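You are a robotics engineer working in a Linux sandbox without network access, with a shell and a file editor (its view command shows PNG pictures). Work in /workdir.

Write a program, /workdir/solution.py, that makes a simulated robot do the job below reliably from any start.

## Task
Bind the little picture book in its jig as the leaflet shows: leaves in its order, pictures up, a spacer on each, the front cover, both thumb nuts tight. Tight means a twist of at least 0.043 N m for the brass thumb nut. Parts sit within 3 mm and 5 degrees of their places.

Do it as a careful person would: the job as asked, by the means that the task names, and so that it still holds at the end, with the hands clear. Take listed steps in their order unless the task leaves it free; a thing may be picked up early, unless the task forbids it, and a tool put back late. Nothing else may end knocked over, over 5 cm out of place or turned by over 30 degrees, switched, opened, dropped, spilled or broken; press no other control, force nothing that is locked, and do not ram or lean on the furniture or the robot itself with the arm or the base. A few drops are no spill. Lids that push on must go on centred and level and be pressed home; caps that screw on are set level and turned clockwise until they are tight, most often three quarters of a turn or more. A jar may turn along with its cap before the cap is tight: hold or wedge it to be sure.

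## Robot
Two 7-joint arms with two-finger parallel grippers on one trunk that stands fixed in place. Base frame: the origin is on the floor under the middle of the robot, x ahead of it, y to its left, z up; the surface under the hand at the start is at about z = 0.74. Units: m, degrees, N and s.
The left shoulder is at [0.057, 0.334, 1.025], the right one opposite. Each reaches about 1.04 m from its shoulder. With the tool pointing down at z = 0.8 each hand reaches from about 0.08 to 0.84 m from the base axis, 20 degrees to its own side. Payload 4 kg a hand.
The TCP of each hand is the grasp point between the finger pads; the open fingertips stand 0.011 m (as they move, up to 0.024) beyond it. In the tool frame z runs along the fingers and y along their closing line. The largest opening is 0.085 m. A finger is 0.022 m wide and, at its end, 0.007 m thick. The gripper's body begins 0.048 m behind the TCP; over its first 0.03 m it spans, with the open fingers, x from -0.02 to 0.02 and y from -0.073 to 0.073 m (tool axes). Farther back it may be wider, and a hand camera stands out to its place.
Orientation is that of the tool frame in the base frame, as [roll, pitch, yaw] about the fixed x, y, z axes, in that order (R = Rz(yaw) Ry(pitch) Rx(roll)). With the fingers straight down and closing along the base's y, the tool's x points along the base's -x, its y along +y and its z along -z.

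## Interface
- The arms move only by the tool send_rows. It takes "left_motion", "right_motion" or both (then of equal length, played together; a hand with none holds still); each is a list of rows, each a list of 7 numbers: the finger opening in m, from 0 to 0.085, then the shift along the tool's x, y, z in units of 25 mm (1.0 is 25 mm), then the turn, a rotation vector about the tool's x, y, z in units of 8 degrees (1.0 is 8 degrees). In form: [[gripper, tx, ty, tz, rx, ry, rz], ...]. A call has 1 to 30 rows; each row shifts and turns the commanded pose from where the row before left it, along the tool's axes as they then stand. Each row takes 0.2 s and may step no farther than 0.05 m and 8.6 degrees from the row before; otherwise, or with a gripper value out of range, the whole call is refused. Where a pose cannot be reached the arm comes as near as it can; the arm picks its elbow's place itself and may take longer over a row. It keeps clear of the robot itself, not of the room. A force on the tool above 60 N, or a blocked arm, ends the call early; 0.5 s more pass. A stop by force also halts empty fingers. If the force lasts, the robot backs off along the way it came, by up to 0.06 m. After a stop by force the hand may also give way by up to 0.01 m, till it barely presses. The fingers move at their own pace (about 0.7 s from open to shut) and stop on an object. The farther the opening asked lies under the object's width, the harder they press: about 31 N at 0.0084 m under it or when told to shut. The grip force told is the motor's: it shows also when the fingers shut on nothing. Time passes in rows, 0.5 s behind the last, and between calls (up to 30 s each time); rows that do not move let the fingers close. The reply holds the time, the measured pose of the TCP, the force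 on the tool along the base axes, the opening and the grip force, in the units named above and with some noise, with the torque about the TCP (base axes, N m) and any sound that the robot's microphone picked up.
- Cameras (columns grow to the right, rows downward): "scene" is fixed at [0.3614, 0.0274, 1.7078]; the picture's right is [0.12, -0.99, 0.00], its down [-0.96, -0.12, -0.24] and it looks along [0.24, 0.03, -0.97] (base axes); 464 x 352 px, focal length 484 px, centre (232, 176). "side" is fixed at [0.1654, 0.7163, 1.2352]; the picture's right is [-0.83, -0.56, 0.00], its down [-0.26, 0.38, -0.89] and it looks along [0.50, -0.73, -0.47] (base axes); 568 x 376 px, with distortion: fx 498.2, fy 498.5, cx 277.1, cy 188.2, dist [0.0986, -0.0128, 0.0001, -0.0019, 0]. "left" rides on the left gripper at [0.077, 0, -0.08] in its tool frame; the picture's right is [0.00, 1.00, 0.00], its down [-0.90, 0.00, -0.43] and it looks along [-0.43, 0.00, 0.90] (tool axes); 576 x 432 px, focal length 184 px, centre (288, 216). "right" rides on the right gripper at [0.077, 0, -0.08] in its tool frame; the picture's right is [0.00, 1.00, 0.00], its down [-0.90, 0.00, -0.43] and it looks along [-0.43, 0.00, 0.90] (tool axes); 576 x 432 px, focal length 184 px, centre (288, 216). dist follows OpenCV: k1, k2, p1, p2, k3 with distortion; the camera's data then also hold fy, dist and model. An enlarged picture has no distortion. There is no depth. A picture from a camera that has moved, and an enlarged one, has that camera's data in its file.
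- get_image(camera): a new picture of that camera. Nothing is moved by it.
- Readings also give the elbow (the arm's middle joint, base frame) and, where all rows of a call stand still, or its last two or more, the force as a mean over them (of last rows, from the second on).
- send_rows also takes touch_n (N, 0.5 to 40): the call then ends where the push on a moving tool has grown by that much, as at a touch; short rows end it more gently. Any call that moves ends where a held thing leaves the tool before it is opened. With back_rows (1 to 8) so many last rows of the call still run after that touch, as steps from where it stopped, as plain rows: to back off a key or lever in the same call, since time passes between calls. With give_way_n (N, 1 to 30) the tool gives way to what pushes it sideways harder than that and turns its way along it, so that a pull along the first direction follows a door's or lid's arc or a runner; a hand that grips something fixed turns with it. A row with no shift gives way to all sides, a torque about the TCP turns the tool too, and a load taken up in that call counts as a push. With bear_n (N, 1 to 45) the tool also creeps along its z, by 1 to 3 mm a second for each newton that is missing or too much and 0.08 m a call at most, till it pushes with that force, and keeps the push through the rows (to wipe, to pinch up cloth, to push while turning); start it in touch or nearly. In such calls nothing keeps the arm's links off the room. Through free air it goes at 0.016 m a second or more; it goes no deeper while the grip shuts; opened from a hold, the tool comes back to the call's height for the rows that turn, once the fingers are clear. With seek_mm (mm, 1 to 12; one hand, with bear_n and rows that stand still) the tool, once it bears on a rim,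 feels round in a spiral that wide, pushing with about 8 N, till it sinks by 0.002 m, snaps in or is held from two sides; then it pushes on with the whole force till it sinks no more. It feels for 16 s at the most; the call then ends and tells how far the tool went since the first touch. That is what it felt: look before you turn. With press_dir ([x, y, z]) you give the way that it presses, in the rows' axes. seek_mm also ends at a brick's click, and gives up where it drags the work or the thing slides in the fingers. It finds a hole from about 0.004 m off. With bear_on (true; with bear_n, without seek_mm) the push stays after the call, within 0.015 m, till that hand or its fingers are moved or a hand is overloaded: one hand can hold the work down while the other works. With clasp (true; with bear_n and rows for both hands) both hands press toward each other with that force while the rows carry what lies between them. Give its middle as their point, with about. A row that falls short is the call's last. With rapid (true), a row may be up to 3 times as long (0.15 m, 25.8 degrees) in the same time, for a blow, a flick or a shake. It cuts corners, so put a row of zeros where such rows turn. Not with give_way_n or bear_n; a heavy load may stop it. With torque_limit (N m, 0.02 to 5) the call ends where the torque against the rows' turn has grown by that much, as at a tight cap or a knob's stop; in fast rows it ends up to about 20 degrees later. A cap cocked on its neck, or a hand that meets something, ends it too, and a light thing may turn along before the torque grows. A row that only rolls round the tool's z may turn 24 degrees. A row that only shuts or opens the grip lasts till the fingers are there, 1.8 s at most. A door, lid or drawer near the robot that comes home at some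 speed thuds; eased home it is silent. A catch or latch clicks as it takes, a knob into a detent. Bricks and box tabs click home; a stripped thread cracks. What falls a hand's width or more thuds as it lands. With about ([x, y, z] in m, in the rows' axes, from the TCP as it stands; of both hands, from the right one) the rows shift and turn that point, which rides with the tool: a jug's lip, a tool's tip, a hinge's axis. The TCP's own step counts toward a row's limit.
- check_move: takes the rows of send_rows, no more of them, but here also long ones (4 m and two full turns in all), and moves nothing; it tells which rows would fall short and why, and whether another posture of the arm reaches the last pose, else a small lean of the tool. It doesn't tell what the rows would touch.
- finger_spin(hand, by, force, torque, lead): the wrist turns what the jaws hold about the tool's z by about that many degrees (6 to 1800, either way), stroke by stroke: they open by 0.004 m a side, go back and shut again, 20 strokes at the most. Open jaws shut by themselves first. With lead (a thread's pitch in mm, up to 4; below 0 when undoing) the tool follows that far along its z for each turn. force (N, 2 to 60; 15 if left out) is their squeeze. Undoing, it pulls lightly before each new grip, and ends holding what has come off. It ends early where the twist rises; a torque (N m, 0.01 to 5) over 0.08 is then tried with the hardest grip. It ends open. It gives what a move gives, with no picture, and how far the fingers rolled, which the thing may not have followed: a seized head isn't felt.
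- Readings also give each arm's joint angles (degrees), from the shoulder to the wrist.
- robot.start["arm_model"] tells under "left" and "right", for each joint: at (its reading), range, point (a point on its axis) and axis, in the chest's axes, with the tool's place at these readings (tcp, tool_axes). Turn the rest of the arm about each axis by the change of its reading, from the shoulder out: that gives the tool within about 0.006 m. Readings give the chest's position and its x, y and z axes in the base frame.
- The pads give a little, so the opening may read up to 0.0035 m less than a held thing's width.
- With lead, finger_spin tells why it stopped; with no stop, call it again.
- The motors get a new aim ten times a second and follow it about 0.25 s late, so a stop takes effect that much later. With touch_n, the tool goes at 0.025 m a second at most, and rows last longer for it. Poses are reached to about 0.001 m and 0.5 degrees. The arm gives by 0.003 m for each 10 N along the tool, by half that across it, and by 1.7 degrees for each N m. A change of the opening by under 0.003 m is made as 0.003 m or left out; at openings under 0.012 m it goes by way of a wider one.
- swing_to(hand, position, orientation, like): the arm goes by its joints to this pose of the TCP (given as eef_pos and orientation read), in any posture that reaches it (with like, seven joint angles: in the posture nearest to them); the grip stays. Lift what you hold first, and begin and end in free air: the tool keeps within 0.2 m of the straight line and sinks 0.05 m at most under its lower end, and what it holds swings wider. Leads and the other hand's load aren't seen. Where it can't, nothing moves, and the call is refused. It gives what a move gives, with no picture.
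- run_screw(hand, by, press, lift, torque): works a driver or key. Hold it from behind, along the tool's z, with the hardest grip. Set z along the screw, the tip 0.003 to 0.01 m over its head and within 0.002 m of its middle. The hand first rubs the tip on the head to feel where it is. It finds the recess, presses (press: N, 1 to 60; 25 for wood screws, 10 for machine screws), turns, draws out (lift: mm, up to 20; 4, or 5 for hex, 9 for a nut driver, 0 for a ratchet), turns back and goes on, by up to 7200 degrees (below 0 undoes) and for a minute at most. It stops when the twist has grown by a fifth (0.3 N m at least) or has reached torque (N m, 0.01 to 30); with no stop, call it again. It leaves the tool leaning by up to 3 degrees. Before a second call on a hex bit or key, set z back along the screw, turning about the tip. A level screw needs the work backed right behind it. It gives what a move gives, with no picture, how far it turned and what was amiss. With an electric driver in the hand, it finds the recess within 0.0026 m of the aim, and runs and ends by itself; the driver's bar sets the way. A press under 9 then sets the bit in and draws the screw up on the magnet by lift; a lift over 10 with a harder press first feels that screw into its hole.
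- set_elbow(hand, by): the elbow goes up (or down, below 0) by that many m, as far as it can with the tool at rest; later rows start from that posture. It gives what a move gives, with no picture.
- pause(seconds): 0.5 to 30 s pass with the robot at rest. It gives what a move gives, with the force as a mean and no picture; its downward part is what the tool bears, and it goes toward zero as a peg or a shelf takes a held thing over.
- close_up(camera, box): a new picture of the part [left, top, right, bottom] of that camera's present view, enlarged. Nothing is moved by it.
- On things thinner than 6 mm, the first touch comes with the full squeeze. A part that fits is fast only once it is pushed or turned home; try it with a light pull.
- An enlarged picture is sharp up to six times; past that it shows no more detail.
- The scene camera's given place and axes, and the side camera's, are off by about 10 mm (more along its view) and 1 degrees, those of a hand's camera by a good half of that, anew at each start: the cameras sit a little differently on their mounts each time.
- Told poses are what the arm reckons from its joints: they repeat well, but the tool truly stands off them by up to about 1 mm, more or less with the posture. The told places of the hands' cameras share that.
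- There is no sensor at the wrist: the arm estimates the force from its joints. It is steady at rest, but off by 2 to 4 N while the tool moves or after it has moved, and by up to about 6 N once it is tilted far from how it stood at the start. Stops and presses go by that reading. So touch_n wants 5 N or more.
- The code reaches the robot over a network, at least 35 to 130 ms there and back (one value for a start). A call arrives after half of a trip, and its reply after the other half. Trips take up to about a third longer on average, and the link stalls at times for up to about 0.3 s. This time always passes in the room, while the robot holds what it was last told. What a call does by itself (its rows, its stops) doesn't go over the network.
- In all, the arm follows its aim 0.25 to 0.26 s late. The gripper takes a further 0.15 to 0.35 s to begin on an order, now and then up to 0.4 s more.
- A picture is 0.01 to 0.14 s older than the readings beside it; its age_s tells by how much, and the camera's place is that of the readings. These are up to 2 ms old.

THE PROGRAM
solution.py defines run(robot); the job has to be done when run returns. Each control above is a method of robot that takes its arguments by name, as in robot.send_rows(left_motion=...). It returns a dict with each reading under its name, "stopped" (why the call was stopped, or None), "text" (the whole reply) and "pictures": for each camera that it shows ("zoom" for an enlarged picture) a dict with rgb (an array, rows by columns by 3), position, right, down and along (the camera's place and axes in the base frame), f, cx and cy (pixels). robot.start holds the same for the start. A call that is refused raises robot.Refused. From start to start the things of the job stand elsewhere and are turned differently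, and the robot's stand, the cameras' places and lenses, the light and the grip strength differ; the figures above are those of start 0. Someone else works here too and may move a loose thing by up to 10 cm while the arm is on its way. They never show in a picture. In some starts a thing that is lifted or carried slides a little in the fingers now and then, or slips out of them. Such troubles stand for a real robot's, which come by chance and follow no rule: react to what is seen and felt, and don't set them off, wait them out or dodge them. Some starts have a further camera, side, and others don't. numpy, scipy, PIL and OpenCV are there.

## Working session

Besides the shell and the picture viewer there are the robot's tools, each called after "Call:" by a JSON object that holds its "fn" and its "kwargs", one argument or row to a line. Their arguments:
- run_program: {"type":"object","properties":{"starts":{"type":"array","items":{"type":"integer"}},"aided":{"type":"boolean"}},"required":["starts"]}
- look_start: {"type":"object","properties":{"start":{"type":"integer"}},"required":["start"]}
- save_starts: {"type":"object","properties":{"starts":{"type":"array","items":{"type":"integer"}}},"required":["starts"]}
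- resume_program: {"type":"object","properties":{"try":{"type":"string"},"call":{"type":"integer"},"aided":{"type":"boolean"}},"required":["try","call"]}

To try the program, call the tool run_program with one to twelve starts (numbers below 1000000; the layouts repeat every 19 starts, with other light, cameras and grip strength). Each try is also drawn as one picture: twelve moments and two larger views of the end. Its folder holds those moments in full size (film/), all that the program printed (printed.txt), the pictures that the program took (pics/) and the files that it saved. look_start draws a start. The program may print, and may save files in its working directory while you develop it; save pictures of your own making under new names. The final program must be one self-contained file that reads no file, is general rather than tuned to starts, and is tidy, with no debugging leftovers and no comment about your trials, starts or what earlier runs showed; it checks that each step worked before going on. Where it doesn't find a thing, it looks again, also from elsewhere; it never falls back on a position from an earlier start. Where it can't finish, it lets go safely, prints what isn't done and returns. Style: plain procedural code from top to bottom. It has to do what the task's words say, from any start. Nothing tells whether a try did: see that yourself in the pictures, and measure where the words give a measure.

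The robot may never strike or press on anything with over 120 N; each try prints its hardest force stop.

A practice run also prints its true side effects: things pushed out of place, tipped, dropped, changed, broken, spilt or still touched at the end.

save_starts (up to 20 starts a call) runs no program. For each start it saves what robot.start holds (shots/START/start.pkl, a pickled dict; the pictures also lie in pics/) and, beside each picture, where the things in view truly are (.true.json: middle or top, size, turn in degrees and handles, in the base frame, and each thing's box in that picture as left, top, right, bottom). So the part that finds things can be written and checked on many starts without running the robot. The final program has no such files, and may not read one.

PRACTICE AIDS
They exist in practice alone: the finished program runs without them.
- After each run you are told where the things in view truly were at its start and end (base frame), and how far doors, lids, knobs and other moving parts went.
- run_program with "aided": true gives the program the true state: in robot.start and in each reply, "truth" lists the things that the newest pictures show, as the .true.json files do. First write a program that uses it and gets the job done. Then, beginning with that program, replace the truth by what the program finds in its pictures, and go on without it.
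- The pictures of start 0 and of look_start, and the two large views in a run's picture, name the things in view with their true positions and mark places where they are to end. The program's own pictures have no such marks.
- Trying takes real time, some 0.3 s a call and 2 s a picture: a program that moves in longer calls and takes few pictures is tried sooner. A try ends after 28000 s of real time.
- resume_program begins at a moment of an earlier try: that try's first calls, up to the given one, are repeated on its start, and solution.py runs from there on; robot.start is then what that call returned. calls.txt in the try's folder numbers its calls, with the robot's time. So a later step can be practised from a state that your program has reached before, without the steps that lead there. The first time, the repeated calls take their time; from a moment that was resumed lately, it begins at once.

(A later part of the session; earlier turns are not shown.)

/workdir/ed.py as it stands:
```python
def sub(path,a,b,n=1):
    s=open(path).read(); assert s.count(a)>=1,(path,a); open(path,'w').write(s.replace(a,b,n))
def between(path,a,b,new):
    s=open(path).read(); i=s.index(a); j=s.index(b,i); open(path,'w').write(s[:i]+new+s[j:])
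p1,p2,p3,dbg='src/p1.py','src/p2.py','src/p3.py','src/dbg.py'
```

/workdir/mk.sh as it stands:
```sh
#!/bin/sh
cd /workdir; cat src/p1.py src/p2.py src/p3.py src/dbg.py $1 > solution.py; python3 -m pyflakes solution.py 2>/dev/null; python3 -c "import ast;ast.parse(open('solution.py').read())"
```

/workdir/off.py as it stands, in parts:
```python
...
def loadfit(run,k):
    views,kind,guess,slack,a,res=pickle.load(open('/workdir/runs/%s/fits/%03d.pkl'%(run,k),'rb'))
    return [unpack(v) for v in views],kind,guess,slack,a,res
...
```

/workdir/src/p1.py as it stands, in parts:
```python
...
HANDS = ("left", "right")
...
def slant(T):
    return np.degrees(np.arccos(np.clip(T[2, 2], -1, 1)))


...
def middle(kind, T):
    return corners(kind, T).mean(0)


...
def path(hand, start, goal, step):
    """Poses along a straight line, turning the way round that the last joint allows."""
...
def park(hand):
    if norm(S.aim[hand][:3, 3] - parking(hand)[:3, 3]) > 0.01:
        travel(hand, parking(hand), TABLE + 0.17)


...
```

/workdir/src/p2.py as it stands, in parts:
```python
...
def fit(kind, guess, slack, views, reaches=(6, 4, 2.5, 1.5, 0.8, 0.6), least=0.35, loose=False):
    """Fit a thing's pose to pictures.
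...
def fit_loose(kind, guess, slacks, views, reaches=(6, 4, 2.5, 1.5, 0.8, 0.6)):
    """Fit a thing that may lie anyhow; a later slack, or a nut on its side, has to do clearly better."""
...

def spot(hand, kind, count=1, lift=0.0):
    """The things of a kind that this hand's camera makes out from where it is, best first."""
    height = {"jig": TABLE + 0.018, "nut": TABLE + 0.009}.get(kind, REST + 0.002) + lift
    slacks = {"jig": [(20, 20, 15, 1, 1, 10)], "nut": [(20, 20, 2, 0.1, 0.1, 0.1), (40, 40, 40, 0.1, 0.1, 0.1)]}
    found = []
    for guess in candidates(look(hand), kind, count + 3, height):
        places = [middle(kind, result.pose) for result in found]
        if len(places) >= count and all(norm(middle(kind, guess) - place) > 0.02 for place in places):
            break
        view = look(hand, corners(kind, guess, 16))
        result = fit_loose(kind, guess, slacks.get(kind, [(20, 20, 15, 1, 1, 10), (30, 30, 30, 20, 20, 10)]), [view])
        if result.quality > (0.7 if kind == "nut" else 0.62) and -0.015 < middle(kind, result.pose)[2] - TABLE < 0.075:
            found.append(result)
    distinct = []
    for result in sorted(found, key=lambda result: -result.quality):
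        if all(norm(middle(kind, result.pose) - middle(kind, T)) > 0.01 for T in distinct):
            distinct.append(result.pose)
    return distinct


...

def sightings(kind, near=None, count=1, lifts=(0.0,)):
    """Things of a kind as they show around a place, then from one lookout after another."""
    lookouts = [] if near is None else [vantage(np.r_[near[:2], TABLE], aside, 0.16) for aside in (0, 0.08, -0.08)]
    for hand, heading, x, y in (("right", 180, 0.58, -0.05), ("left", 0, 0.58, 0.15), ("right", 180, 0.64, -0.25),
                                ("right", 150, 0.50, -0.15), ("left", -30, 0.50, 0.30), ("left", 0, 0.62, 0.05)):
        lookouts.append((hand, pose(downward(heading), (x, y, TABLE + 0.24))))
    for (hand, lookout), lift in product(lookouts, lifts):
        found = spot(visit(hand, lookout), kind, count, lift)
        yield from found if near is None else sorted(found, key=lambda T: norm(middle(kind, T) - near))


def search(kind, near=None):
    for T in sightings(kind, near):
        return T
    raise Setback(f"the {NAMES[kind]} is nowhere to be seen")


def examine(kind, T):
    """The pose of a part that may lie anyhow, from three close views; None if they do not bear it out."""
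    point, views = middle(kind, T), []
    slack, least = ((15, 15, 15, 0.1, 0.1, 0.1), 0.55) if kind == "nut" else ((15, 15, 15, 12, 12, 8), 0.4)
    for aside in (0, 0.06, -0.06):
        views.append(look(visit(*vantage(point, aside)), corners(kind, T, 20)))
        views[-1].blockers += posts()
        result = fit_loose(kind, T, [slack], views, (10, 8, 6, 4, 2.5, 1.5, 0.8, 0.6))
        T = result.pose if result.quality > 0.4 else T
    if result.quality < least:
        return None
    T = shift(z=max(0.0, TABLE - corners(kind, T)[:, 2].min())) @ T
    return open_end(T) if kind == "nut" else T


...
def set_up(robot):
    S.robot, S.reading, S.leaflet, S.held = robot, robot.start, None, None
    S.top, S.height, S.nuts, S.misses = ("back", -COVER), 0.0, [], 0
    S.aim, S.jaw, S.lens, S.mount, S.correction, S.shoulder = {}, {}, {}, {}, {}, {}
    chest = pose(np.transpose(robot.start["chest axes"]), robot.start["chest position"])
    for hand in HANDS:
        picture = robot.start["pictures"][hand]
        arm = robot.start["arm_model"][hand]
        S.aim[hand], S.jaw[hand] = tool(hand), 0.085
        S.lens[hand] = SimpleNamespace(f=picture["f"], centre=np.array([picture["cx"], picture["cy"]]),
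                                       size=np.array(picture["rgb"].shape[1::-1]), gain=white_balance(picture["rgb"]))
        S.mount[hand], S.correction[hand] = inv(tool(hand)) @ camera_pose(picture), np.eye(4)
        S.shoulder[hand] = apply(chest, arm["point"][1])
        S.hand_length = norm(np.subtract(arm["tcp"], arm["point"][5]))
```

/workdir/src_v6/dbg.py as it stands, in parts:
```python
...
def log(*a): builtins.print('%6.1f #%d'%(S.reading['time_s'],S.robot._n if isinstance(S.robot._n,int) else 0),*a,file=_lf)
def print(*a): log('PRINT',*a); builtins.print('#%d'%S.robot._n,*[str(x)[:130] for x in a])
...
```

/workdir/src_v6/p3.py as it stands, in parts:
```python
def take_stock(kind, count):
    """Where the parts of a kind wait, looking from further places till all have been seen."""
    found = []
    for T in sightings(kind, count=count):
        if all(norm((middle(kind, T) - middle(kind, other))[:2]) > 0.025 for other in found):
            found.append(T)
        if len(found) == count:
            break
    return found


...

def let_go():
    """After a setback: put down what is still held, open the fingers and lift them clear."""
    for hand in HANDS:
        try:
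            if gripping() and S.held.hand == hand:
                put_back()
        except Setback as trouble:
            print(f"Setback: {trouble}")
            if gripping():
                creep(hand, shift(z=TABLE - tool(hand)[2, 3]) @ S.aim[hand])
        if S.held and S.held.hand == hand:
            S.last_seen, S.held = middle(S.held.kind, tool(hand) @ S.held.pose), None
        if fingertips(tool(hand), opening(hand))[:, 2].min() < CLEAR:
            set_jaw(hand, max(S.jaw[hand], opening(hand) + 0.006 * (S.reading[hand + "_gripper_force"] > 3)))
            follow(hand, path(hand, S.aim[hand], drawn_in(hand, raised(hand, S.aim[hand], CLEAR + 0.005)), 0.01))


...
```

```bash
cd /workdir && cat > /tmp/e.py <<'EOF'
exec(open('/workdir/ed.py').read())
sub(p2,'def spot(hand, kind, count=1, lift=0.0):','def spot(hand, kind, count=1, lift=0.0, least=0.62):')
sub(p2,'''result.quality > (0.7 if kind == "nut" else 0.62) and''','''result.quality > least and''')
sub(p2,'def sightings(kind, near=None, count=1, lifts=(0.0,)):','def sightings(kind, near=None, count=1, lifts=(0.0,), least=0.62):')
sub(p2,'kind, count, lift)\n','kind, count, lift, least)\n')
sub(p3,'sightings(kind, count=count):','sightings(kind, count=count, least=0.7 if kind == "nut" else 0.62):')
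sub(p2,'0.1, 0.1, 0.1), 0.55) if kind','0.1, 0.1, 0.1), 0.5) if kind')
sub(p3,'''        let_go()
    for hand in HANDS:
        try:
            park(hand)
        except Setback as trouble:
            print(f"A hand is not parked: {trouble}")
''','''    for hand in HANDS:
        try:
            let_go()
            park(hand)
        except Setback as trouble:
            print(f"The {hand} hand is not parked: {trouble}")
''')
EOF
python3 /tmp/e.py; ./mk.sh; cat > /tmp/t11.py <<'EOF'
exec(open('/workdir/off.py').read())
import re,warnings; warnings.filterwarnings('ignore')
from multiprocessing import Pool
jobs=[]
for d in sorted(glob.glob('runs/03*')):
    if not os.path.exists(d+'/log.txt') or not os.path.exists(d+'/s0.pkl'): continue
    seen=set(); st=pickle.load(open(d+'/s0.pkl','rb'))
    for l in open(d+'/log.txt'):
        if 'STEP' in l or 'resumed' in l: break
        m=re.search(r'#(\d+) fit(\d+) (spot) nut q (\S+)',l)
        if m and m[1] not in seen: seen.add(m[1]); jobs.append((d[5:],int(m[2]),[T[:2,3] for T in st['known']['nut']]))
def f(j):
    try: views,kind,g,sl,a,T=loadfit(*j[:2])
    except Exception: return None
    r=fit_loose('nut',g,[(20,20,2,.1,.1,.1),(40,40,40,.1,.1,.1)],views); p=middle('nut',r.pose)
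    return j[:2],round(r.quality,2),p*1e3,round(slant(r.pose)),round(min([norm(p[:2]-k) for k in j[2]]+[9])*1e3)
with Pool(os.cpu_count()) as p: o=[x for x in p.map(f,jobs) if x]
print(len(o),np.percentile([x[1] for x in o if x[4]<10],[0,5,25,50]))
for x in o:
    if (x[4]>=10 and x[1]>.5) or (x[4]<10 and x[1]<.75): print(*x)
EOF
python3 /tmp/t11.py
```

```text
95 [0.83 0.86 0.94 0.97]
```

Call:
{"fn": "run_program", "kwargs": {
  "starts": [100,101,102,103,104,105,106,107,108,109,110,111]
}}

```text
start 100: the program ran to its end; ended at 1025 s after 556 calls; force stops 0; side effects: none; picture: runs/039_start100/film.png
truly, at the start (base frame, m): blue picture leaf middle [0.534, 0.143, 0.756], turned -4.0 degrees; card spacer middle [0.46, 0.027, 0.755], turned -69.0 degrees; pink picture leaf middle [0.6, -0.249, 0.756], turned -3.0 degrees; card spacer middle [0.476, -0.014, 0.755], turned -69.0 degrees; green picture leaf middle [0.544, 0.302, 0.756], turned -4.0 degrees; card spacer middle [0.493, -0.054, 0.755], turned -69.0 degrees; yellow picture leaf middle [0.539, 0.223, 0.756], turned -4.0 degrees; card spacer middle [0.509, -0.095, 0.755], turned -69.0 degrees; front cover middle [0.605, -0.169, 0.756], turned -3.0 degrees; brass thumb nut middle [0.488, -0.179, 0.746], turned 87.0 degrees; brass thumb nut middle [0.49, -0.267, 0.746], turned -156.0 degrees; long leaf rest middle [0.539, 0.223, 0.747], turned -94.0 degrees; short leaf rest middle [0.603, -0.209, 0.747], turned -93.0 degrees; red pen barrel middle [0.51, -0.423, 0.794], turned -90.0 degrees; blue pen barrel middle [0.468, -0.423, 0.794], turned -90.0 degrees; purple pen barrel middle [0.552, -0.423, 0.794], turned -90.0 degrees
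truly, at the end (base frame, m): blue picture leaf middle [0.61, -0.01, 0.764], turned -90.0 degrees; card spacer middle [0.611, 0.037, 0.778], turned -89.0 degrees; pink picture leaf middle [0.61, -0.01, 0.769], turned -90.0 degrees; card spacer middle [0.611, 0.037, 0.769], turned -90.0 degrees; green picture leaf middle [0.61, -0.01, 0.773], turned -90.0 degrees; card spacer middle [0.61, 0.037, 0.765], turned -89.0 degrees; yellow picture leaf middle [0.611, -0.01, 0.777], turned -90.0 degrees; card spacer middle [0.611, 0.037, 0.774], turned -90.0 degrees; front cover middle [0.61, -0.01, 0.782], turned -90.0 degrees; brass thumb nut middle [0.59, 0.037, 0.79], turned 140.0 degrees; brass thumb nut middle [0.63, 0.037, 0.79], turned -100.0 degrees; blue pen barrel middle [0.468, -0.423, 0.794], turned -90.0 degrees; red pen refill middle [0.468, -0.469, 0.806], turned -90.0 degrees; red pen barrel middle [0.51, -0.423, 0.794], turned -90.0 degrees; black pen refill middle [0.51, -0.469, 0.806], turned -90.0 degrees; blue tape gun middle [0.429, 0.489, 0.769], turned 10.0 degrees
#555 The book is bound and both thumb nuts are tight.

start 101: the program ran to its end; ended at 886 s after 491 calls; force stops 0; side effects: none; picture: runs/039_start101/film.png
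truly, at the start (base frame, m): blue picture leaf middle [0.609, 0.178, 0.756], turned -2.0 degrees; card spacer middle [0.461, 0.072, 0.755], turned -83.0 degrees; pink picture leaf middle [0.596, -0.197, 0.756], turned 3.0 degrees; card spacer middle [0.466, 0.028, 0.755], turned -83.0 degrees; green picture leaf middle [0.614, 0.338, 0.756], turned -2.0 degrees; card spacer middle [0.472, -0.015, 0.755], turned -83.0 degrees; yellow picture leaf middle [0.612, 0.258, 0.756], turned -2.0 degrees; card spacer middle [0.478, -0.059, 0.755], turned -83.0 degrees; front cover middle [0.593, -0.117, 0.756], turned 3.0 degrees; brass thumb nut middle [0.473, -0.124, 0.746], turned 81.0 degrees; brass thumb nut middle [0.424, -0.156, 0.746], turned 84.0 degrees; spacer rest middle [0.469, 0.007, 0.747], turned -83.0 degrees; long leaf rest middle [0.612, 0.258, 0.747], turned -92.0 degrees; short leaf rest middle [0.594, -0.157, 0.747], turned -87.0 degrees; back cover middle [0.61, 0.04, 0.775], turned -90.0 degrees; blue tape gun middle [0.429, 0.539, 0.769], turned 10.0 degrees
truly, at the end (base frame, m): blue picture leaf middle [0.61, 0.039, 0.764], turned -89.0 degrees; card spacer middle [0.609, 0.087, 0.778], turned -89.0 degrees; pink picture leaf middle [0.61, 0.039, 0.769], turned -89.0 degrees; card spacer middle [0.609, 0.086, 0.774], turned -89.0 degrees; green picture leaf middle [0.61, 0.039, 0.773], turned -89.0 degrees; card spacer middle [0.61, 0.086, 0.765], turned -89.0 degrees; yellow picture leaf middle [0.61, 0.039, 0.777], turned -89.0 degrees; card spacer middle [0.61, 0.086, 0.769], turned -89.0 degrees; front cover middle [0.61, 0.04, 0.782], turned -89.0 degrees; brass thumb nut middle [0.59, 0.086, 0.79], turned 126.0 degrees; brass thumb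 nut middle [0.63, 0.087, 0.79], turned 127.0 degrees; red pen refill middle [0.468, -0.419, 0.806], turned -90.0 degrees; blue pen barrel middle [0.468, -0.373, 0.794], turned -90.0 degrees; black pen refill middle [0.51, -0.419, 0.806], turned -90.0 degrees; red pen barrel middle [0.51, -0.373, 0.794], turned -90.0 degrees; green pen refill middle [0.552, -0.419, 0.806], turned -90.0 degrees
#135 Setback: the left hand was stopped: stopped in row 3 (left hand): the held thing left the tool; the commanded pose is now the meas
#490 The book is bound and both thumb nuts are tight.

start 102: the program ran to its end; ended at 1232 s after 815 calls; force stops 0; side effects: none; picture: runs/039_start102/film.png
truly, at the start (base frame, m): blue picture leaf middle [0.598, 0.086, 0.756], turned 8.0 degrees; card spacer middle [0.455, -0.03, 0.755], turned -70.0 degrees; pink picture leaf middle [0.598, -0.322, 0.756], turned -20.0 degrees; card spacer middle [0.47, -0.071, 0.755], turned -70.0 degrees; green picture leaf middle [0.575, 0.244, 0.756], turned 8.0 degrees; card spacer middle [0.485, -0.113, 0.755], turned -70.0 degrees; yellow picture leaf middle [0.586, 0.165, 0.756], turned 8.0 degrees; card spacer middle [0.5, -0.154, 0.755], turned -70.0 degrees; front cover middle [0.625, -0.247, 0.756], turned -20.0 degrees; brass thumb nut middle [0.449, -0.218, 0.746], turned 83.0 degrees; brass thumb nut middle [0.505, -0.288, 0.746], turned 84.0 degrees; long leaf rest middle [0.586, 0.165, 0.747], turned -82.0 degrees; back cover middle [0.61, -0.06, 0.775], turned -90.0 degrees; binding leaflet middle [0.788, 0.027, 0.873], turned -90.0 degrees; binding jig middle [0.61, -0.06, 0.751], turned -90.0 degrees; spacer rest middle [0.477, -0.092, 0.747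], turned -70.0 degrees
truly, at the end (base frame, m): blue picture leaf middle [0.61, -0.059, 0.764], turned -91.0 degrees; card spacer middle [0.61, -0.012, 0.774], turned -90.0 degrees; pink picture leaf middle [0.61, -0.059, 0.769], turned -90.0 degrees; card spacer middle [0.61, -0.012, 0.765], turned -91.0 degrees; green picture leaf middle [0.61, -0.059, 0.773], turned -89.0 degrees; card spacer middle [0.61, -0.012, 0.769], turned -90.0 degrees; yellow picture leaf middle [0.61, -0.059, 0.777], turned -90.0 degrees; card spacer middle [0.61, -0.012, 0.778], turned 90.0 degrees; front cover middle [0.61, -0.059, 0.782], turned -90.0 degrees; brass thumb nut middle [0.63, -0.012, 0.79], turned 137.0 degrees; brass thumb nut middle [0.59, -0.012, 0.79], turned 171.0 degrees; blue pen barrel middle [0.468, -0.473, 0.794], turned -90.0 degrees; blue tape gun middle [0.429, 0.439, 0.769], turned 10.0 degrees; red pen refill middle [0.468, -0.519, 0.806], turned -90.0 degrees; red pen barrel middle [0.51, -0.473, 0.794], turned -90.0 degrees; black pen refill middle [0.51, -0.519, 0.806], turned -90.0 degrees
#202 Setback: the fingers missed the spacer
#268 Setback: the fingers missed the spacer
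#469 Setback: the right hand was stopped: stopped in row 2 (right hand): the held thing left the tool; the commanded pose is now the me
#645 Setback: the thumb nut is not where it was
#814 The book is bound and both thumb nuts are tight.

start 103: the program ran to its end; ended at 967 s after 498 calls; force stops 0; side effects: none; picture: runs/039_start103/film.png
truly, at the start (base frame, m): blue picture leaf middle [0.582, 0.134, 0.756], turned -11.0 degrees; card spacer middle [0.482, 0.05, 0.755], turned -104.0 degrees; pink picture leaf middle [0.606, -0.253, 0.756], turned 7.0 degrees; card spacer middle [0.471, 0.008, 0.755], turned -104.0 degrees; green picture leaf middle [0.612, 0.292, 0.756], turned -11.0 degrees; card spacer middle [0.461, -0.035, 0.755], turned -104.0 degrees; yellow picture leaf middle [0.597, 0.213, 0.756], turned -11.0 degrees; card spacer middle [0.45, -0.078, 0.755], turned -104.0 degrees; front cover middle [0.596, -0.173, 0.756], turned 7.0 degrees; brass thumb nut middle [0.49, -0.18, 0.746], turned 89.0 degrees; brass thumb nut middle [0.5, -0.244, 0.746], turned 118.0 degrees; red pen barrel middle [0.51, -0.423, 0.794], turned -90.0 degrees; purple pen barrel middle [0.552, -0.423, 0.794], turned -90.0 degrees; blue pen barrel middle [0.468, -0.423, 0.794], turned -90.0 degrees; black pen barrel middle [0.594, -0.423, 0.794], turned -90.0 degrees; short leaf rest middle [0.601, -0.213, 0.747], turned -83.0 degrees
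truly, at the end (base frame, m): blue picture leaf middle [0.611, -0.011, 0.764], turned -90.0 degrees; card spacer middle [0.611, 0.036, 0.774], turned -90.0 degrees; pink picture leaf middle [0.611, -0.01, 0.769], turned -90.0 degrees; card spacer middle [0.61, 0.036, 0.765], turned -90.0 degrees; green picture leaf middle [0.611, -0.011, 0.773], turned -90.0 degrees; card spacer middle [0.61, 0.037, 0.769], turned -90.0 degrees; yellow picture leaf middle [0.611, -0.011, 0.777], turned -90.0 degrees; card spacer middle [0.611, 0.036, 0.778], turned -90.0 degrees; front cover middle [0.611, -0.011, 0.782], turned -89.0 degrees; brass thumb nut middle [0.59, 0.037, 0.79], turned 133.0 degrees; brass thumb nut middle [0.63, 0.036, 0.79], turned 171.0 degrees; blue pen barrel middle [0.468, -0.423, 0.794], turned -90.0 degrees; red pen refill middle [0.468, -0.469, 0.806], turned -90.0 degrees; red pen barrel middle [0.51, -0.423, 0.794], turned -90.0 degrees; black pen refill middle [0.51, -0.469, 0.806], turned -90.0 degrees; blue tape gun middle [0.429, 0.489, 0.769], turned 10.0 degrees
#497 The book is bound and both thumb nuts are tight.

start 104: the program ran to its end; ended at 933 s after 500 calls; force stops 0; side effects: none; picture: runs/039_start104/film.png
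truly, at the start (base frame, m): blue picture leaf middle [0.499, 0.136, 0.756], turned 3.0 degrees; card spacer middle [0.488, 0.062, 0.755], turned -89.0 degrees; pink picture leaf middle [0.593, -0.268, 0.756], turned 0.0 degrees; card spacer middle [0.489, 0.018, 0.755], turned -89.0 degrees; green picture leaf middle [0.492, 0.296, 0.756], turned 3.0 degrees; card spacer middle [0.49, -0.026, 0.755], turned -89.0 degrees; yellow picture leaf middle [0.495, 0.216, 0.756], turned 3.0 degrees; card spacer middle [0.491, -0.07, 0.755], turned -89.0 degrees; front cover middle [0.593, -0.188, 0.756], turned 0.0 degrees; brass thumb nut middle [0.465, -0.15, 0.746], turned 108.0 degrees; brass thumb nut middle [0.433, -0.083, 0.746], turned 139.0 degrees; long leaf rest middle [0.495, 0.216, 0.747], turned -87.0 degrees; short leaf rest middle [0.593, -0.228, 0.747], turned -90.0 degrees; back cover middle [0.61, -0.01, 0.775], turned -90.0 degrees; spacer rest middle [0.49, -0.004, 0.747], turned -89.0 degrees; binding jig middle [0.61, -0.01, 0.751], turned -90.0 degrees
truly, at the end (base frame, m): blue picture leaf middle [0.61, -0.01, 0.764], turned -89.0 degrees; card spacer middle [0.61, 0.037, 0.778], turned -89.0 degrees; pink picture leaf middle [0.611, -0.01, 0.769], turned -88.0 degrees; card spacer middle [0.609, 0.037, 0.774], turned -88.0 degrees; green picture leaf middle [0.611, -0.01, 0.773], turned -88.0 degrees; card spacer middle [0.609, 0.037, 0.769], turned -88.0 degrees; yellow picture leaf middle [0.61, -0.01, 0.777], turned -89.0 degrees; card spacer middle [0.61, 0.037, 0.765], turned -89.0 degrees; front cover middle [0.61, -0.01, 0.782], turned -89.0 degrees; brass thumb nut middle [0.63, 0.038, 0.79], turned 164.0 degrees; brass thumb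 nut middle [0.59, 0.037, 0.79], turned -177.0 degrees; blue pen barrel middle [0.468, -0.423, 0.794], turned -90.0 degrees; red pen refill middle [0.468, -0.469, 0.806], turned -90.0 degrees; red pen barrel middle [0.51, -0.423, 0.794], turned -90.0 degrees; black pen refill middle [0.51, -0.469, 0.806], turned -90.0 degrees; blue tape gun middle [0.429, 0.489, 0.769], turned 10.0 degrees
#499 The book is bound and both thumb nuts are tight.

start 105: the program ran to its end; ended at 1123 s after 667 calls; force stops 0; side effects: none; picture: runs/039_start105/film.png
truly, at the start (base frame, m): blue picture leaf middle [0.7, 0.075, 0.756], turned 5.0 degrees; card spacer middle [0.583, 0.058, 0.755], turned -93.0 degrees; pink picture leaf middle [0.702, -0.286, 0.756], turned -2.0 degrees; card spacer middle [0.58, 0.014, 0.755], turned -93.0 degrees; green picture leaf middle [0.686, 0.234, 0.756], turned 5.0 degrees; card spacer middle [0.578, -0.03, 0.755], turned -93.0 degrees; yellow picture leaf middle [0.693, 0.155, 0.756], turned 5.0 degrees; card spacer middle [0.575, -0.074, 0.755], turned -93.0 degrees; front cover middle [0.705, -0.206, 0.756], turned -2.0 degrees; brass thumb nut middle [0.556, -0.116, 0.746], turned -55.0 degrees; brass thumb nut middle [0.572, -0.169, 0.746], turned 90.0 degrees; long leaf rest middle [0.693, 0.155, 0.747], turned -85.0 degrees; spacer rest middle [0.579, -0.008, 0.747], turned -93.0 degrees; short leaf rest middle [0.703, -0.246, 0.747], turned -92.0 degrees; back cover middle [0.71, -0.06, 0.775], turned -90.0 degrees; binding jig middle [0.71, -0.06, 0.751], turned -90.0 degrees
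truly, at the end (base frame, m): blue picture leaf middle [0.712, -0.06, 0.764], turned -90.0 degrees; card spacer middle [0.712, -0.014, 0.778], turned -90.0 degrees; pink picture leaf middle [0.712, -0.06, 0.769], turned -90.0 degrees; card spacer middle [0.711, -0.013, 0.769], turned -90.0 degrees; green picture leaf middle [0.712, -0.06, 0.773], turned -90.0 degrees; card spacer middle [0.712, -0.013, 0.765], turned -90.0 degrees; yellow picture leaf middle [0.712, -0.06, 0.777], turned -90.0 degrees; card spacer middle [0.712, -0.014, 0.774], turned -90.0 degrees; front cover middle [0.711, -0.061, 0.782], turned -90.0 degrees; brass thumb nut middle [0.691, -0.013, 0.79], turned 0.0 degrees; brass thumb nut middle [0.731, -0.014, 0.79], turned 122.0 degrees; blue pen barrel middle [0.568, -0.473, 0.794], turned -90.0 degrees; blue tape gun middle [0.529, 0.439, 0.769], turned 10.0 degrees; red pen refill middle [0.568, -0.519, 0.806], turned -90.0 degrees; red pen barrel middle [0.61, -0.473, 0.794], turned -90.0 degrees; black pen refill middle [0.61, -0.519, 0.806], turned -90.0 degrees
#666 The book is bound and both thumb nuts are tight.

start 106: the program ran to its end; ended at 904 s after 486 calls; force stops 0; side effects: none; picture: runs/039_start106/film.png
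truly, at the start (base frame, m): blue picture leaf middle [0.627, 0.176, 0.756], turned 1.0 degrees; card spacer middle [0.494, 0.114, 0.755], turned -88.0 degrees; pink picture leaf middle [0.627, -0.223, 0.756], turned -5.0 degrees; card spacer middle [0.495, 0.07, 0.755], turned -88.0 degrees; green picture leaf middle [0.625, 0.336, 0.756], turned 1.0 degrees; card spacer middle [0.497, 0.026, 0.755], turned -88.0 degrees; yellow picture leaf middle [0.626, 0.256, 0.756], turned 1.0 degrees; card spacer middle [0.498, -0.018, 0.755], turned -88.0 degrees; front cover middle [0.634, -0.144, 0.756], turned -5.0 degrees; brass thumb nut middle [0.574, 0.01, 0.746], turned 115.0 degrees; brass thumb nut middle [0.516, -0.113, 0.746], turned 90.0 degrees; long leaf rest middle [0.626, 0.256, 0.747], turned -89.0 degrees; spacer rest middle [0.496, 0.048, 0.747], turned -88.0 degrees; blue pen barrel middle [0.518, -0.373, 0.794], turned -90.0 degrees; red pen barrel middle [0.56, -0.373, 0.794], turned -90.0 degrees; short leaf rest middle [0.631, -0.184, 0.747], turned -95.0 degrees
truly, at the end (base frame, m): blue picture leaf middle [0.66, 0.039, 0.764], turned -90.0 degrees; card spacer middle [0.661, 0.086, 0.774], turned -90.0 degrees; pink picture leaf middle [0.659, 0.039, 0.769], turned -90.0 degrees; card spacer middle [0.659, 0.086, 0.778], turned -90.0 degrees; green picture leaf middle [0.659, 0.039, 0.773], turned -90.0 degrees; card spacer middle [0.661, 0.086, 0.769], turned -90.0 degrees; yellow picture leaf middle [0.66, 0.039, 0.777], turned -90.0 degrees; card spacer middle [0.659, 0.086, 0.765], turned -90.0 degrees; front cover middle [0.66, 0.039, 0.782], turned -90.0 degrees; brass thumb nut middle [0.68, 0.086, 0.79], turned 147.0 degrees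; brass thumb nut middle [0.64, 0.086, 0.79], turned 134.0 degrees; red pen refill middle [0.518, -0.419, 0.806], turned -90.0 degrees; blue pen barrel middle [0.518, -0.373, 0.794], turned -90.0 degrees; black pen refill middle [0.56, -0.419, 0.806], turned -90.0 degrees; red pen barrel middle [0.56, -0.373, 0.794], turned -90.0 degrees; blue tape gun middle [0.479, 0.539, 0.769], turned 10.0 degrees
#485 The book is bound and both thumb nuts are tight.

start 107: the program ran to its end; ended at 1083 s after 644 calls; force stops 0; side effects: none; picture: runs/039_start107/film.png
truly, at the start (base frame, m): blue picture leaf middle [0.646, 0.043, 0.756], turned 2.0 degrees; card spacer middle [0.528, 0.005, 0.755], turned -98.0 degrees; pink picture leaf middle [0.655, -0.33, 0.756], turned 0.0 degrees; card spacer middle [0.522, -0.039, 0.755], turned -98.0 degrees; green picture leaf middle [0.64, 0.203, 0.756], turned 2.0 degrees; card spacer middle [0.516, -0.083, 0.755], turned -98.0 degrees; yellow picture leaf middle [0.643, 0.123, 0.756], turned 2.0 degrees; card spacer middle [0.51, -0.126, 0.755], turned -98.0 degrees; front cover middle [0.655, -0.25, 0.756], turned 0.0 degrees; brass thumb nut middle [0.57, -0.183, 0.746], turned 96.0 degrees; brass thumb nut middle [0.481, -0.203, 0.746], turned -125.0 degrees; spacer rest middle [0.519, -0.061, 0.747], turned -98.0 degrees; long leaf rest middle [0.643, 0.123, 0.747], turned -88.0 degrees; blue pen barrel middle [0.518, -0.523, 0.794], turned -90.0 degrees; short leaf rest middle [0.655, -0.29, 0.747], turned -90.0 degrees; red pen barrel middle [0.56, -0.523, 0.794], turned -90.0 degrees
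truly, at the end (base frame, m): blue picture leaf middle [0.661, -0.11, 0.764], turned -89.0 degrees; card spacer middle [0.661, -0.063, 0.774], turned -89.0 degrees; pink picture leaf middle [0.661, -0.109, 0.769], turned -89.0 degrees; card spacer middle [0.661, -0.063, 0.765], turned -89.0 degrees; green picture leaf middle [0.661, -0.11, 0.773], turned -89.0 degrees; card spacer middle [0.66, -0.062, 0.769], turned -89.0 degrees; yellow picture leaf middle [0.661, -0.109, 0.777], turned -89.0 degrees; card spacer middle [0.661, -0.063, 0.778], turned -89.0 degrees; front cover middle [0.661, -0.11, 0.782], turned -89.0 degrees; brass thumb nut middle [0.68, -0.062, 0.79], turned 148.0 degrees; brass thumb nut middle [0.64, -0.063, 0.79], turned -22.0 degrees; blue tape gun middle [0.479, 0.389, 0.769], turned 10.0 degrees; blue pen barrel middle [0.518, -0.523, 0.794], turned -90.0 degrees; red pen refill middle [0.518, -0.569, 0.806], turned -90.0 degrees; red pen barrel middle [0.56, -0.523, 0.794], turned -90.0 degrees; brown carton right bottom flap middle [0.36, 0.605, 0.744], turned to -0.0 degrees (shut 90.0, open 0.0)
truly, parts that move: brown carton right bottom flap turns from 90 (shut) to 0 (open) degrees: -0 at the start, -0 to -0 on the way, -0 at the end
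#488 Setback: the thumb nut is not where it was
#643 The book is bound and both thumb nuts are tight.

start 108: the program ran to its end; ended at 975 s after 547 calls; force stops 0; side effects: none; picture: runs/039_start108/film.png
truly, at the start (base frame, m): blue picture leaf middle [0.544, 0.184, 0.756], turned -2.0 degrees; card spacer middle [0.478, 0.117, 0.755], turned -89.0 degrees; pink picture leaf middle [0.592, -0.177, 0.756], turned -2.0 degrees; card spacer middle [0.479, 0.073, 0.755], turned -89.0 degrees; green picture leaf middle [0.55, 0.344, 0.756], turned -2.0 degrees; card spacer middle [0.479, 0.029, 0.755], turned -89.0 degrees; yellow picture leaf middle [0.547, 0.264, 0.756], turned -2.0 degrees; card spacer middle [0.48, -0.015, 0.755], turned -89.0 degrees; front cover middle [0.595, -0.097, 0.756], turned -2.0 degrees; brass thumb nut middle [0.471, -0.085, 0.746], turned 101.0 degrees; brass thumb nut middle [0.435, -0.102, 0.746], turned -16.0 degrees; long leaf rest middle [0.547, 0.264, 0.747], turned -92.0 degrees; blue pen barrel middle [0.468, -0.373, 0.794], turned -90.0 degrees; spacer rest middle [0.479, 0.051, 0.747], turned -89.0 degrees; red pen barrel middle [0.51, -0.373, 0.794], turned -90.0 degrees; short leaf rest middle [0.593, -0.137, 0.747], turned -92.0 degrees
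truly, at the end (base frame, m): blue picture leaf middle [0.612, 0.038, 0.764], turned -89.0 degrees; card spacer middle [0.612, 0.085, 0.778], turned -90.0 degrees; pink picture leaf middle [0.612, 0.038, 0.769], turned -88.0 degrees; card spacer middle [0.612, 0.085, 0.774], turned -89.0 degrees; green picture leaf middle [0.613, 0.038, 0.773], turned -88.0 degrees; card spacer middle [0.611, 0.085, 0.765], turned -89.0 degrees; yellow picture leaf middle [0.613, 0.038, 0.777], turned -89.0 degrees; card spacer middle [0.611, 0.085, 0.769], turned -89.0 degrees; front cover middle [0.612, 0.038, 0.782], turned -89.0 degrees; brass thumb nut middle [0.591, 0.086, 0.79], turned 145.0 degrees; brass thumb nut middle [0.631, 0.085, 0.79], turned 36.0 degrees; red pen refill middle [0.468, -0.419, 0.806], turned -90.0 degrees; blue pen barrel middle [0.468, -0.373, 0.794], turned -90.0 degrees; black pen refill middle [0.51, -0.419, 0.806], turned -90.0 degrees; red pen barrel middle [0.51, -0.373, 0.794], turned -90.0 degrees; green pen refill middle [0.552, -0.419, 0.806], turned -90.0 degrees
#546 The book is bound and both thumb nuts are tight.

start 109: the program ran to its end; ended at 1087 s after 641 calls; force stops 0; side effects: none; picture: runs/039_start109/film.png
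truly, at the start (base frame, m): blue picture leaf middle [0.517, 0.133, 0.756], turned 0.0 degrees; card spacer middle [0.491, 0.06, 0.755], turned -81.0 degrees; pink picture leaf middle [0.603, -0.228, 0.756], turned 13.0 degrees; card spacer middle [0.498, 0.016, 0.755], turned -81.0 degrees; green picture leaf middle [0.518, 0.293, 0.756], turned 0.0 degrees; card spacer middle [0.505, -0.027, 0.755], turned -81.0 degrees; yellow picture leaf middle [0.517, 0.213, 0.756], turned 0.0 degrees; card spacer middle [0.512, -0.07, 0.755], turned -81.0 degrees; front cover middle [0.585, -0.15, 0.756], turned 13.0 degrees; brass thumb nut middle [0.46, -0.163, 0.746], turned 86.0 degrees; brass thumb nut middle [0.501, -0.257, 0.746], turned -15.0 degrees; long leaf rest middle [0.517, 0.213, 0.747], turned -90.0 degrees; short leaf rest middle [0.594, -0.189, 0.747], turned -77.0 degrees; red pen barrel middle [0.51, -0.423, 0.794], turned -90.0 degrees; blue pen barrel middle [0.468, -0.423, 0.794], turned -90.0 degrees; purple pen barrel middle [0.552, -0.423, 0.794], turned -90.0 degrees
truly, at the end (base frame, m): blue picture leaf middle [0.611, -0.01, 0.764], turned -89.0 degrees; card spacer middle [0.61, 0.037, 0.778], turned -90.0 degrees; pink picture leaf middle [0.61, -0.011, 0.769], turned -90.0 degrees; card spacer middle [0.61, 0.036, 0.774], turned -90.0 degrees; green picture leaf middle [0.611, -0.011, 0.773], turned -90.0 degrees; card spacer middle [0.61, 0.036, 0.765], turned -90.0 degrees; yellow picture leaf middle [0.61, -0.011, 0.777], turned -90.0 degrees; card spacer middle [0.611, 0.036, 0.769], turned -90.0 degrees; front cover middle [0.611, -0.01, 0.782], turned -89.0 degrees; brass thumb nut middle [0.59, 0.037, 0.79], turned -167.0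 degrees; brass thumb nut middle [0.63, 0.037, 0.79], turned 40.0 degrees; blue pen barrel middle [0.468, -0.423, 0.794], turned -90.0 degrees; red pen refill middle [0.468, -0.469, 0.806], turned -90.0 degrees; red pen barrel middle [0.51, -0.423, 0.794], turned -90.0 degrees; black pen refill middle [0.51, -0.469, 0.806], turned -90.0 degrees; blue tape gun middle [0.429, 0.489, 0.769], turned 10.0 degrees
#476 Setback: the thumb nut is not where it was
#640 The book is bound and both thumb nuts are tight.

start 110: the program ran to its end; ended at 1243 s after 802 calls; force stops 0; side effects: none; picture: runs/039_start110/film.png
truly, at the start (base frame, m): blue picture leaf middle [0.678, 0.086, 0.756], turned -11.0 degrees; card spacer middle [0.651, -0.002, 0.755], turned -88.0 degrees; pink picture leaf middle [0.754, -0.283, 0.756], turned 10.0 degrees; card spacer middle [0.653, -0.046, 0.755], turned -88.0 degrees; green picture leaf middle [0.71, 0.243, 0.756], turned -11.0 degrees; card spacer middle [0.654, -0.09, 0.755], turned -88.0 degrees; yellow picture leaf middle [0.694, 0.164, 0.756], turned -11.0 degrees; card spacer middle [0.656, -0.134, 0.755], turned -88.0 degrees; front cover middle [0.74, -0.204, 0.756], turned 10.0 degrees; brass thumb nut middle [0.592, -0.13, 0.746], turned -169.0 degrees; brass thumb nut middle [0.638, -0.241, 0.746], turned 115.0 degrees; blue pen barrel middle [0.618, -0.473, 0.794], turned -90.0 degrees; long leaf rest middle [0.694, 0.164, 0.747], turned -101.0 degrees; red pen barrel middle [0.66, -0.473, 0.794], turned -90.0 degrees; red pen refill middle [0.618, -0.519, 0.806], turned -90.0 degrees; black pen refill middle [0.66, -0.519, 0.806], turned -90.0 degrees
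truly, at the end (base frame, m): blue picture leaf middle [0.758, -0.061, 0.764], turned -90.0 degrees; card spacer middle [0.757, -0.014, 0.769], turned -89.0 degrees; pink picture leaf middle [0.758, -0.061, 0.769], turned -89.0 degrees; card spacer middle [0.758, -0.014, 0.778], turned -89.0 degrees; green picture leaf middle [0.758, -0.061, 0.773], turned -89.0 degrees; card spacer middle [0.758, -0.014, 0.765], turned -89.0 degrees; yellow picture leaf middle [0.758, -0.061, 0.777], turned -89.0 degrees; card spacer middle [0.758, -0.015, 0.774], turned -90.0 degrees; front cover middle [0.759, -0.061, 0.782], turned -88.0 degrees; brass thumb nut middle [0.738, -0.014, 0.79], turned -136.0 degrees; brass thumb nut middle [0.778, -0.014, 0.79], turned -179.0 degrees; blue tape gun middle [0.579, 0.439, 0.769], turned 10.0 degrees; blue pen barrel middle [0.618, -0.473, 0.794], turned -90.0 degrees; red pen refill middle [0.618, -0.519, 0.806], turned -90.0 degrees; red pen barrel middle [0.66, -0.473, 0.794], turned -90.0 degrees; brown carton right bottom flap middle [0.46, 0.655, 0.744], turned to -0.0 degrees (shut 90.0, open 0.0)
truly, parts that move: brown carton right bottom flap turns from 90 (shut) to 0 (open) degrees: -0 at the start, -0 to -0 on the way, -0 at the end
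#20 Setback: the leaflet cannot be read
#156 Setback: the blue leaf has turned too far in the fingers
#801 The book is bound and both thumb nuts are tight.

start 111: the program ran to its end; ended at 1054 s after 580 calls; force stops 0; side effects: none; picture: runs/039_start111/film.png
truly, at the start (base frame, m): blue picture leaf middle [0.548, 0.125, 0.756], turned 1.0 degrees; card spacer middle [0.455, 0.055, 0.755], turned -73.0 degrees; pink picture leaf middle [0.599, -0.25, 0.756], turned -7.0 degrees; card spacer middle [0.467, 0.012, 0.755], turned -73.0 degrees; green picture leaf middle [0.546, 0.285, 0.756], turned 1.0 degrees; card spacer middle [0.48, -0.03, 0.755], turned -73.0 degrees; yellow picture leaf middle [0.547, 0.205, 0.756], turned 1.0 degrees; card spacer middle [0.493, -0.072, 0.755], turned -73.0 degrees; front cover middle [0.608, -0.171, 0.756], turned -7.0 degrees; brass thumb nut middle [0.522, -0.174, 0.746], turned 75.0 degrees; brass thumb nut middle [0.473, -0.234, 0.746], turned 110.0 degrees; short leaf rest middle [0.603, -0.21, 0.747], turned -97.0 degrees; red pen barrel middle [0.51, -0.423, 0.794], turned -90.0 degrees; blue pen barrel middle [0.468, -0.423, 0.794], turned -90.0 degrees; purple pen barrel middle [0.552, -0.423, 0.794], turned -90.0 degrees; black pen barrel middle [0.594, -0.423, 0.794], turned -90.0 degrees
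truly, at the end (base frame, m): blue picture leaf middle [0.611, -0.011, 0.764], turned -89.0 degrees; card spacer middle [0.609, 0.036, 0.778], turned -90.0 degrees; pink picture leaf middle [0.61, -0.01, 0.769], turned -89.0 degrees; card spacer middle [0.609, 0.036, 0.774], turned -89.0 degrees; green picture leaf middle [0.61, -0.01, 0.773], turned -89.0 degrees; card spacer middle [0.61, 0.037, 0.765], turned -89.0 degrees; yellow picture leaf middle [0.61, -0.011, 0.777], turned -90.0 degrees; card spacer middle [0.61, 0.036, 0.769], turned -89.0 degrees; front cover middle [0.609, -0.01, 0.782], turned -90.0 degrees; brass thumb nut middle [0.59, 0.037, 0.79], turned -178.0 degrees; brass thumb nut middle [0.63, 0.037, 0.79], turned 164.0 degrees; blue pen barrel middle [0.468, -0.423, 0.794], turned -90.0 degrees; red pen refill middle [0.468, -0.469, 0.806], turned -90.0 degrees; red pen barrel middle [0.51, -0.423, 0.794], turned -90.0 degrees; black pen refill middle [0.51, -0.469, 0.806], turned -90.0 degrees; blue tape gun middle [0.429, 0.489, 0.769], turned 10.0 degrees
#416 Setback: the thumb nut is not where it was
#579 The book is bound and both thumb nuts are tight.
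```

```bash
cd /workdir && cp solution.py solution_dbg_039.py; for s in 102 107 109 111; do echo == $s; grep -n -B6 -A14 "PRINT Setback: the thumb nut is not where" runs/039_start$s/log.txt | grep -v "  mv" | cut -c1-190; grep "EXAMINED nut\|TAKE.* nut\|RELEASE nut" runs/039_start$s/log.txt | cut -c1-150; done
```

```text
== 102
755- 861.8 #642 fit251 fit_top cover q 1.00 n 229 (610.2 -12.2 779.9|-0.6 0.2 90.7) d (0.5 0.5 -0.3|-0.6 0.2 0.7) jig: (0.5 0.5 17.7|-0.6 0.2 0.7)
756- 861.8 #642 PLAN nut ('right', 50, 0, [45, 90, 0, 135, -45, -90])
759- 865.8 #645 fit252 pick_nut nut q 0.00 n 0 (505.1 -289.2 740.0|0.0 0.0 0.0) d (0.0 0.0 0.0|0.0 0.0 0.0)
760: 865.8 #645 PRINT Setback: the thumb nut is not where it was
761- 865.8 #645 STATE e645
769- 884.6 #655 fit253 measure_jig jig q 1.00 n 238 (610.6 -12.8 762.4|-0.0 0.0 90.0) d (-0.1 0.1 0.2|-0.0 0.0 -0.0)
772- 886.4 #658 fit254 fit_top cover q 1.00 n 229 (610.0 -12.1 780.0|-0.6 0.2 90.7) d (0.7 0.6 -0.4|-0.6 0.2 0.7) jig: (0.7 0.6 17.6|-0.6 0.2 0.7)
773- 886.4 #658 PLAN nut ('right', 50, 0, [50])
 599.2 #567 TAKE pick_nut nut right (448.8 -218.7 740.0|0.0 -0.0 -0.0) grip (-0.0 0.0 26.9|180.0 0.0 45.0) w 13.6
 910.9 #683 EXAMINED nut ('(424.5 -273.4 741.1|0.0 -0.0 0.0)', 'axis', array([-0., -0.,  1.]))
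 914.5 #685 TAKE fetch_home nut right (424.5 -273.4 741.1|0.0 -0.0 0.0) grip (0.0 0.0 25.4|-180.0 0.0 54.3) w 13.6
 926.3 #695 RELEASE nut (505.4 -289.6 741.1|-0.7 0.5 5.7) slant 1
 954.7 #729 EXAMINED nut ('(505.8 -289.5 741.1|0.0 -0.0 -0.0)', 'axis', array([-0., -0.,  1.]))
 965.7 #740 TAKE pick_nut nut right (505.9 -289.3 741.2|-0.0 -0.0 0.0) grip (0.0 0.0 26.9|180.0 0.0 0.0) w 13.6
== 107
554- 722.3 #485 fit159 fit_top cover q 0.99 n 236 (660.7 -63.1 779.8|0.0 0.3 90.7) d (-0.5 -0.9 -0.1|0.0 0.3 0.5) jig: (-0.5 -0.9 17.9|0.0 0.3 0.5)
555- 722.3 #485 PLAN nut ('right', 50, 0, [45, 90, 0, 135, -45, -90])
558- 726.1 #488 fit160 pick_nut nut q 0.00 n 0 (480.3 -203.4 740.0|0.0 0.0 0.0) d (0.0 0.0 0.0|0.0 0.0 0.0)
559: 726.1 #488 PRINT Setback: the thumb nut is not where it was
560- 726.1 #488 STATE e488
568- 744.4 #498 fit161 measure_jig jig q 1.00 n 238 (659.8 -62.6 761.9|0.0 0.1 90.2) d (-0.0 0.0 0.1|0.0 0.1 0.0)
571- 746.2 #501 fit162 fit_top cover q 1.00 n 237 (660.4 -63.0 779.7|0.0 0.3 90.7) d (-0.4 -0.6 -0.2|0.0 0.3 0.6) jig: (-0.4 -0.6 17.8|0.0 0.3 0.6)
572- 746.2 #501 PLAN nut ('right', 50, 0, [50])
 453.4 #410 TAKE pick_nut nut right (569.9 -182.4 740.0|0.0 -0.0 -0.0) grip (-0.0 0.0 26.9|180.0 0.0 45.0) w 13.6
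 771.6 #526 EXAMINED nut ('(531.7 -271.7 741.2|-0.0 -0.0 -0.0)', 'axis', array([-0.,  0.,  1.]))
 775.0 #528 TAKE fetch_home nut right (531.7 -271.7 741.2|-0.0 -0.0 -0.0) grip (0.0 -0.0 25.4|-180.0 0.0 45.1) w 13.6
 788.3 #538 RELEASE nut (480.9 -204.1 740.7|-1.0 0.6 15.1) slant 1
 805.9 #558 EXAMINED nut ('(480.5 -205.0 741.4|-0.0 -0.0 -0.0)', 'axis', array([-0.,  0.,  1.]))
 817.4 #569 TAKE pick_nut nut right (481.0 -205.2 741.5|-0.0 -0.0 0.0) grip (0.0 0.0 26.9|180.0 0.0 0.0) w 13.6
== 109
542- 695.1 #473 fit154 fit_top cover q 1.00 n 228 (610.1 38.3 779.6|-0.5 0.1 90.5) d (0.3 -0.1 -0.3|-0.5 0.1 0.3) jig: (0.3 -0.1 17.7|-0.5 0.1 0.3)
543- 695.1 #473 PLAN nut ('right', 50, 0, [45, 90, 0, 135, -45, -90])
546- 697.9 #476 fit155 pick_nut nut q 0.00 n 0 (460.1 -164.5 740.0|0.0 0.0 0.0) d (0.0 0.0 0.0|0.0 0.0 0.0)
547: 697.9 #476 PRINT Setback: the thumb nut is not where it was
548- 697.9 #476 STATE e476
556- 715.4 #486 fit156 measure_jig jig q 1.00 n 238 (610.1 37.7 761.9|-0.0 0.0 90.2) d (-0.2 -0.0 -0.1|-0.0 0.0 -0.0)
559- 717.0 #489 fit157 fit_top cover q 1.00 n 230 (610.2 38.1 779.7|-0.4 0.1 90.5) d (0.3 -0.1 -0.1|-0.4 0.1 0.3) jig: (0.3 -0.1 17.9|-0.4 0.1 0.3)
560- 717.0 #489 PLAN nut ('left', -50, 0, [-50])
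 406.9 #394 TAKE pick_nut nut right (501.3 -257.1 740.0|0.0 -0.0 -0.0) grip (-0.0 0.0 26.9|180.0 0.0 45.0) w 13.6
 752.1 #517 EXAMINED nut ('(434.6 -103.6 740.4|-0.0 -0.0 -0.0)', 'axis', array([-0.,  0.,  1.]))
 754.7 #519 TAKE fetch_home nut right (434.6 -103.6 740.4|-0.0 -0.0 -0.0) grip (0.0 -0.0 25.4|-180.0 0.0 53.7) w 13.6
 766.6 #529 RELEASE nut (460.0 -164.1 740.6|-0.8 0.6 6.3) slant 1
 782.3 #549 EXAMINED nut ('(460.7 -164.5 740.8|-0.0 -0.0 -0.0)', 'axis', array([-0.,  0.,  1.]))
 792.4 #560 TAKE pick_nut nut right (460.7 -164.4 740.8|-0.0 -0.0 0.0) grip (0.0 0.0 26.9|180.0 0.0 0.0) w 13.6
== 111
476- 655.5 #413 fit140 fit_top cover q 1.00 n 230 (609.3 37.3 779.1|-0.2 0.3 90.0) d (0.1 0.3 -0.0|-0.2 0.3 -0.0) jig: (0.1 0.3 18.0|-0.2 0.3 -0.0)
477- 655.5 #413 PLAN nut ('right', 50, 0, [45, 90, 0, 135, -45, -90])
480- 658.4 #416 fit141 pick_nut nut q 0.00 n 0 (521.6 -174.2 740.0|0.0 0.0 0.0) d (0.0 0.0 0.0|0.0 0.0 0.0)
481: 658.4 #416 PRINT Setback: the thumb nut is not where it was
482- 658.4 #416 STATE e416
490- 676.6 #426 fit142 measure_jig jig q 1.00 n 238 (609.6 37.5 761.3|0.0 0.0 90.0) d (0.3 0.0 0.1|0.0 0.0 -0.0)
493- 678.4 #429 fit143 fit_top cover q 1.00 n 231 (609.6 37.0 779.0|-0.3 0.3 90.0) d (-0.5 -0.1 -0.3|-0.3 0.3 -0.0) jig: (-0.5 -0.1 17.7|-0.3 0.3 -0.0)
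494- 678.4 #429 PLAN nut ('left', -50, 0, [-50])
 364.7 #335 TAKE pick_nut nut right (473.0 -233.8 740.0|0.0 -0.0 -0.0) grip (-0.0 0.0 26.9|180.0 0.0 45.0) w 13.6
 713.8 #457 EXAMINED nut ('(447.9 -129.0 740.4|-0.0 -0.0 -0.0)', 'axis', array([-0.,  0.,  1.]))
 716.9 #459 TAKE fetch_home nut right (447.9 -129.0 740.4|-0.0 -0.0 -0.0) grip (0.0 -0.0 25.4|-180.0 0.0 54.0) w 13.6
 728.7 #469 RELEASE nut (520.9 -174.0 740.3|-0.6 0.4 6.0) slant 1
 745.3 #489 EXAMINED nut ('(521.8 -174.7 740.3|0.0 -0.0 -0.0)', 'axis', array([-0., -0.,  1.]))
 753.3 #498 TAKE pick_nut nut right (522.2 -174.8 740.4|-0.0 -0.0 0.0) grip (0.0 0.0 26.9|180.0 0.0 0.0) w 13.6
```

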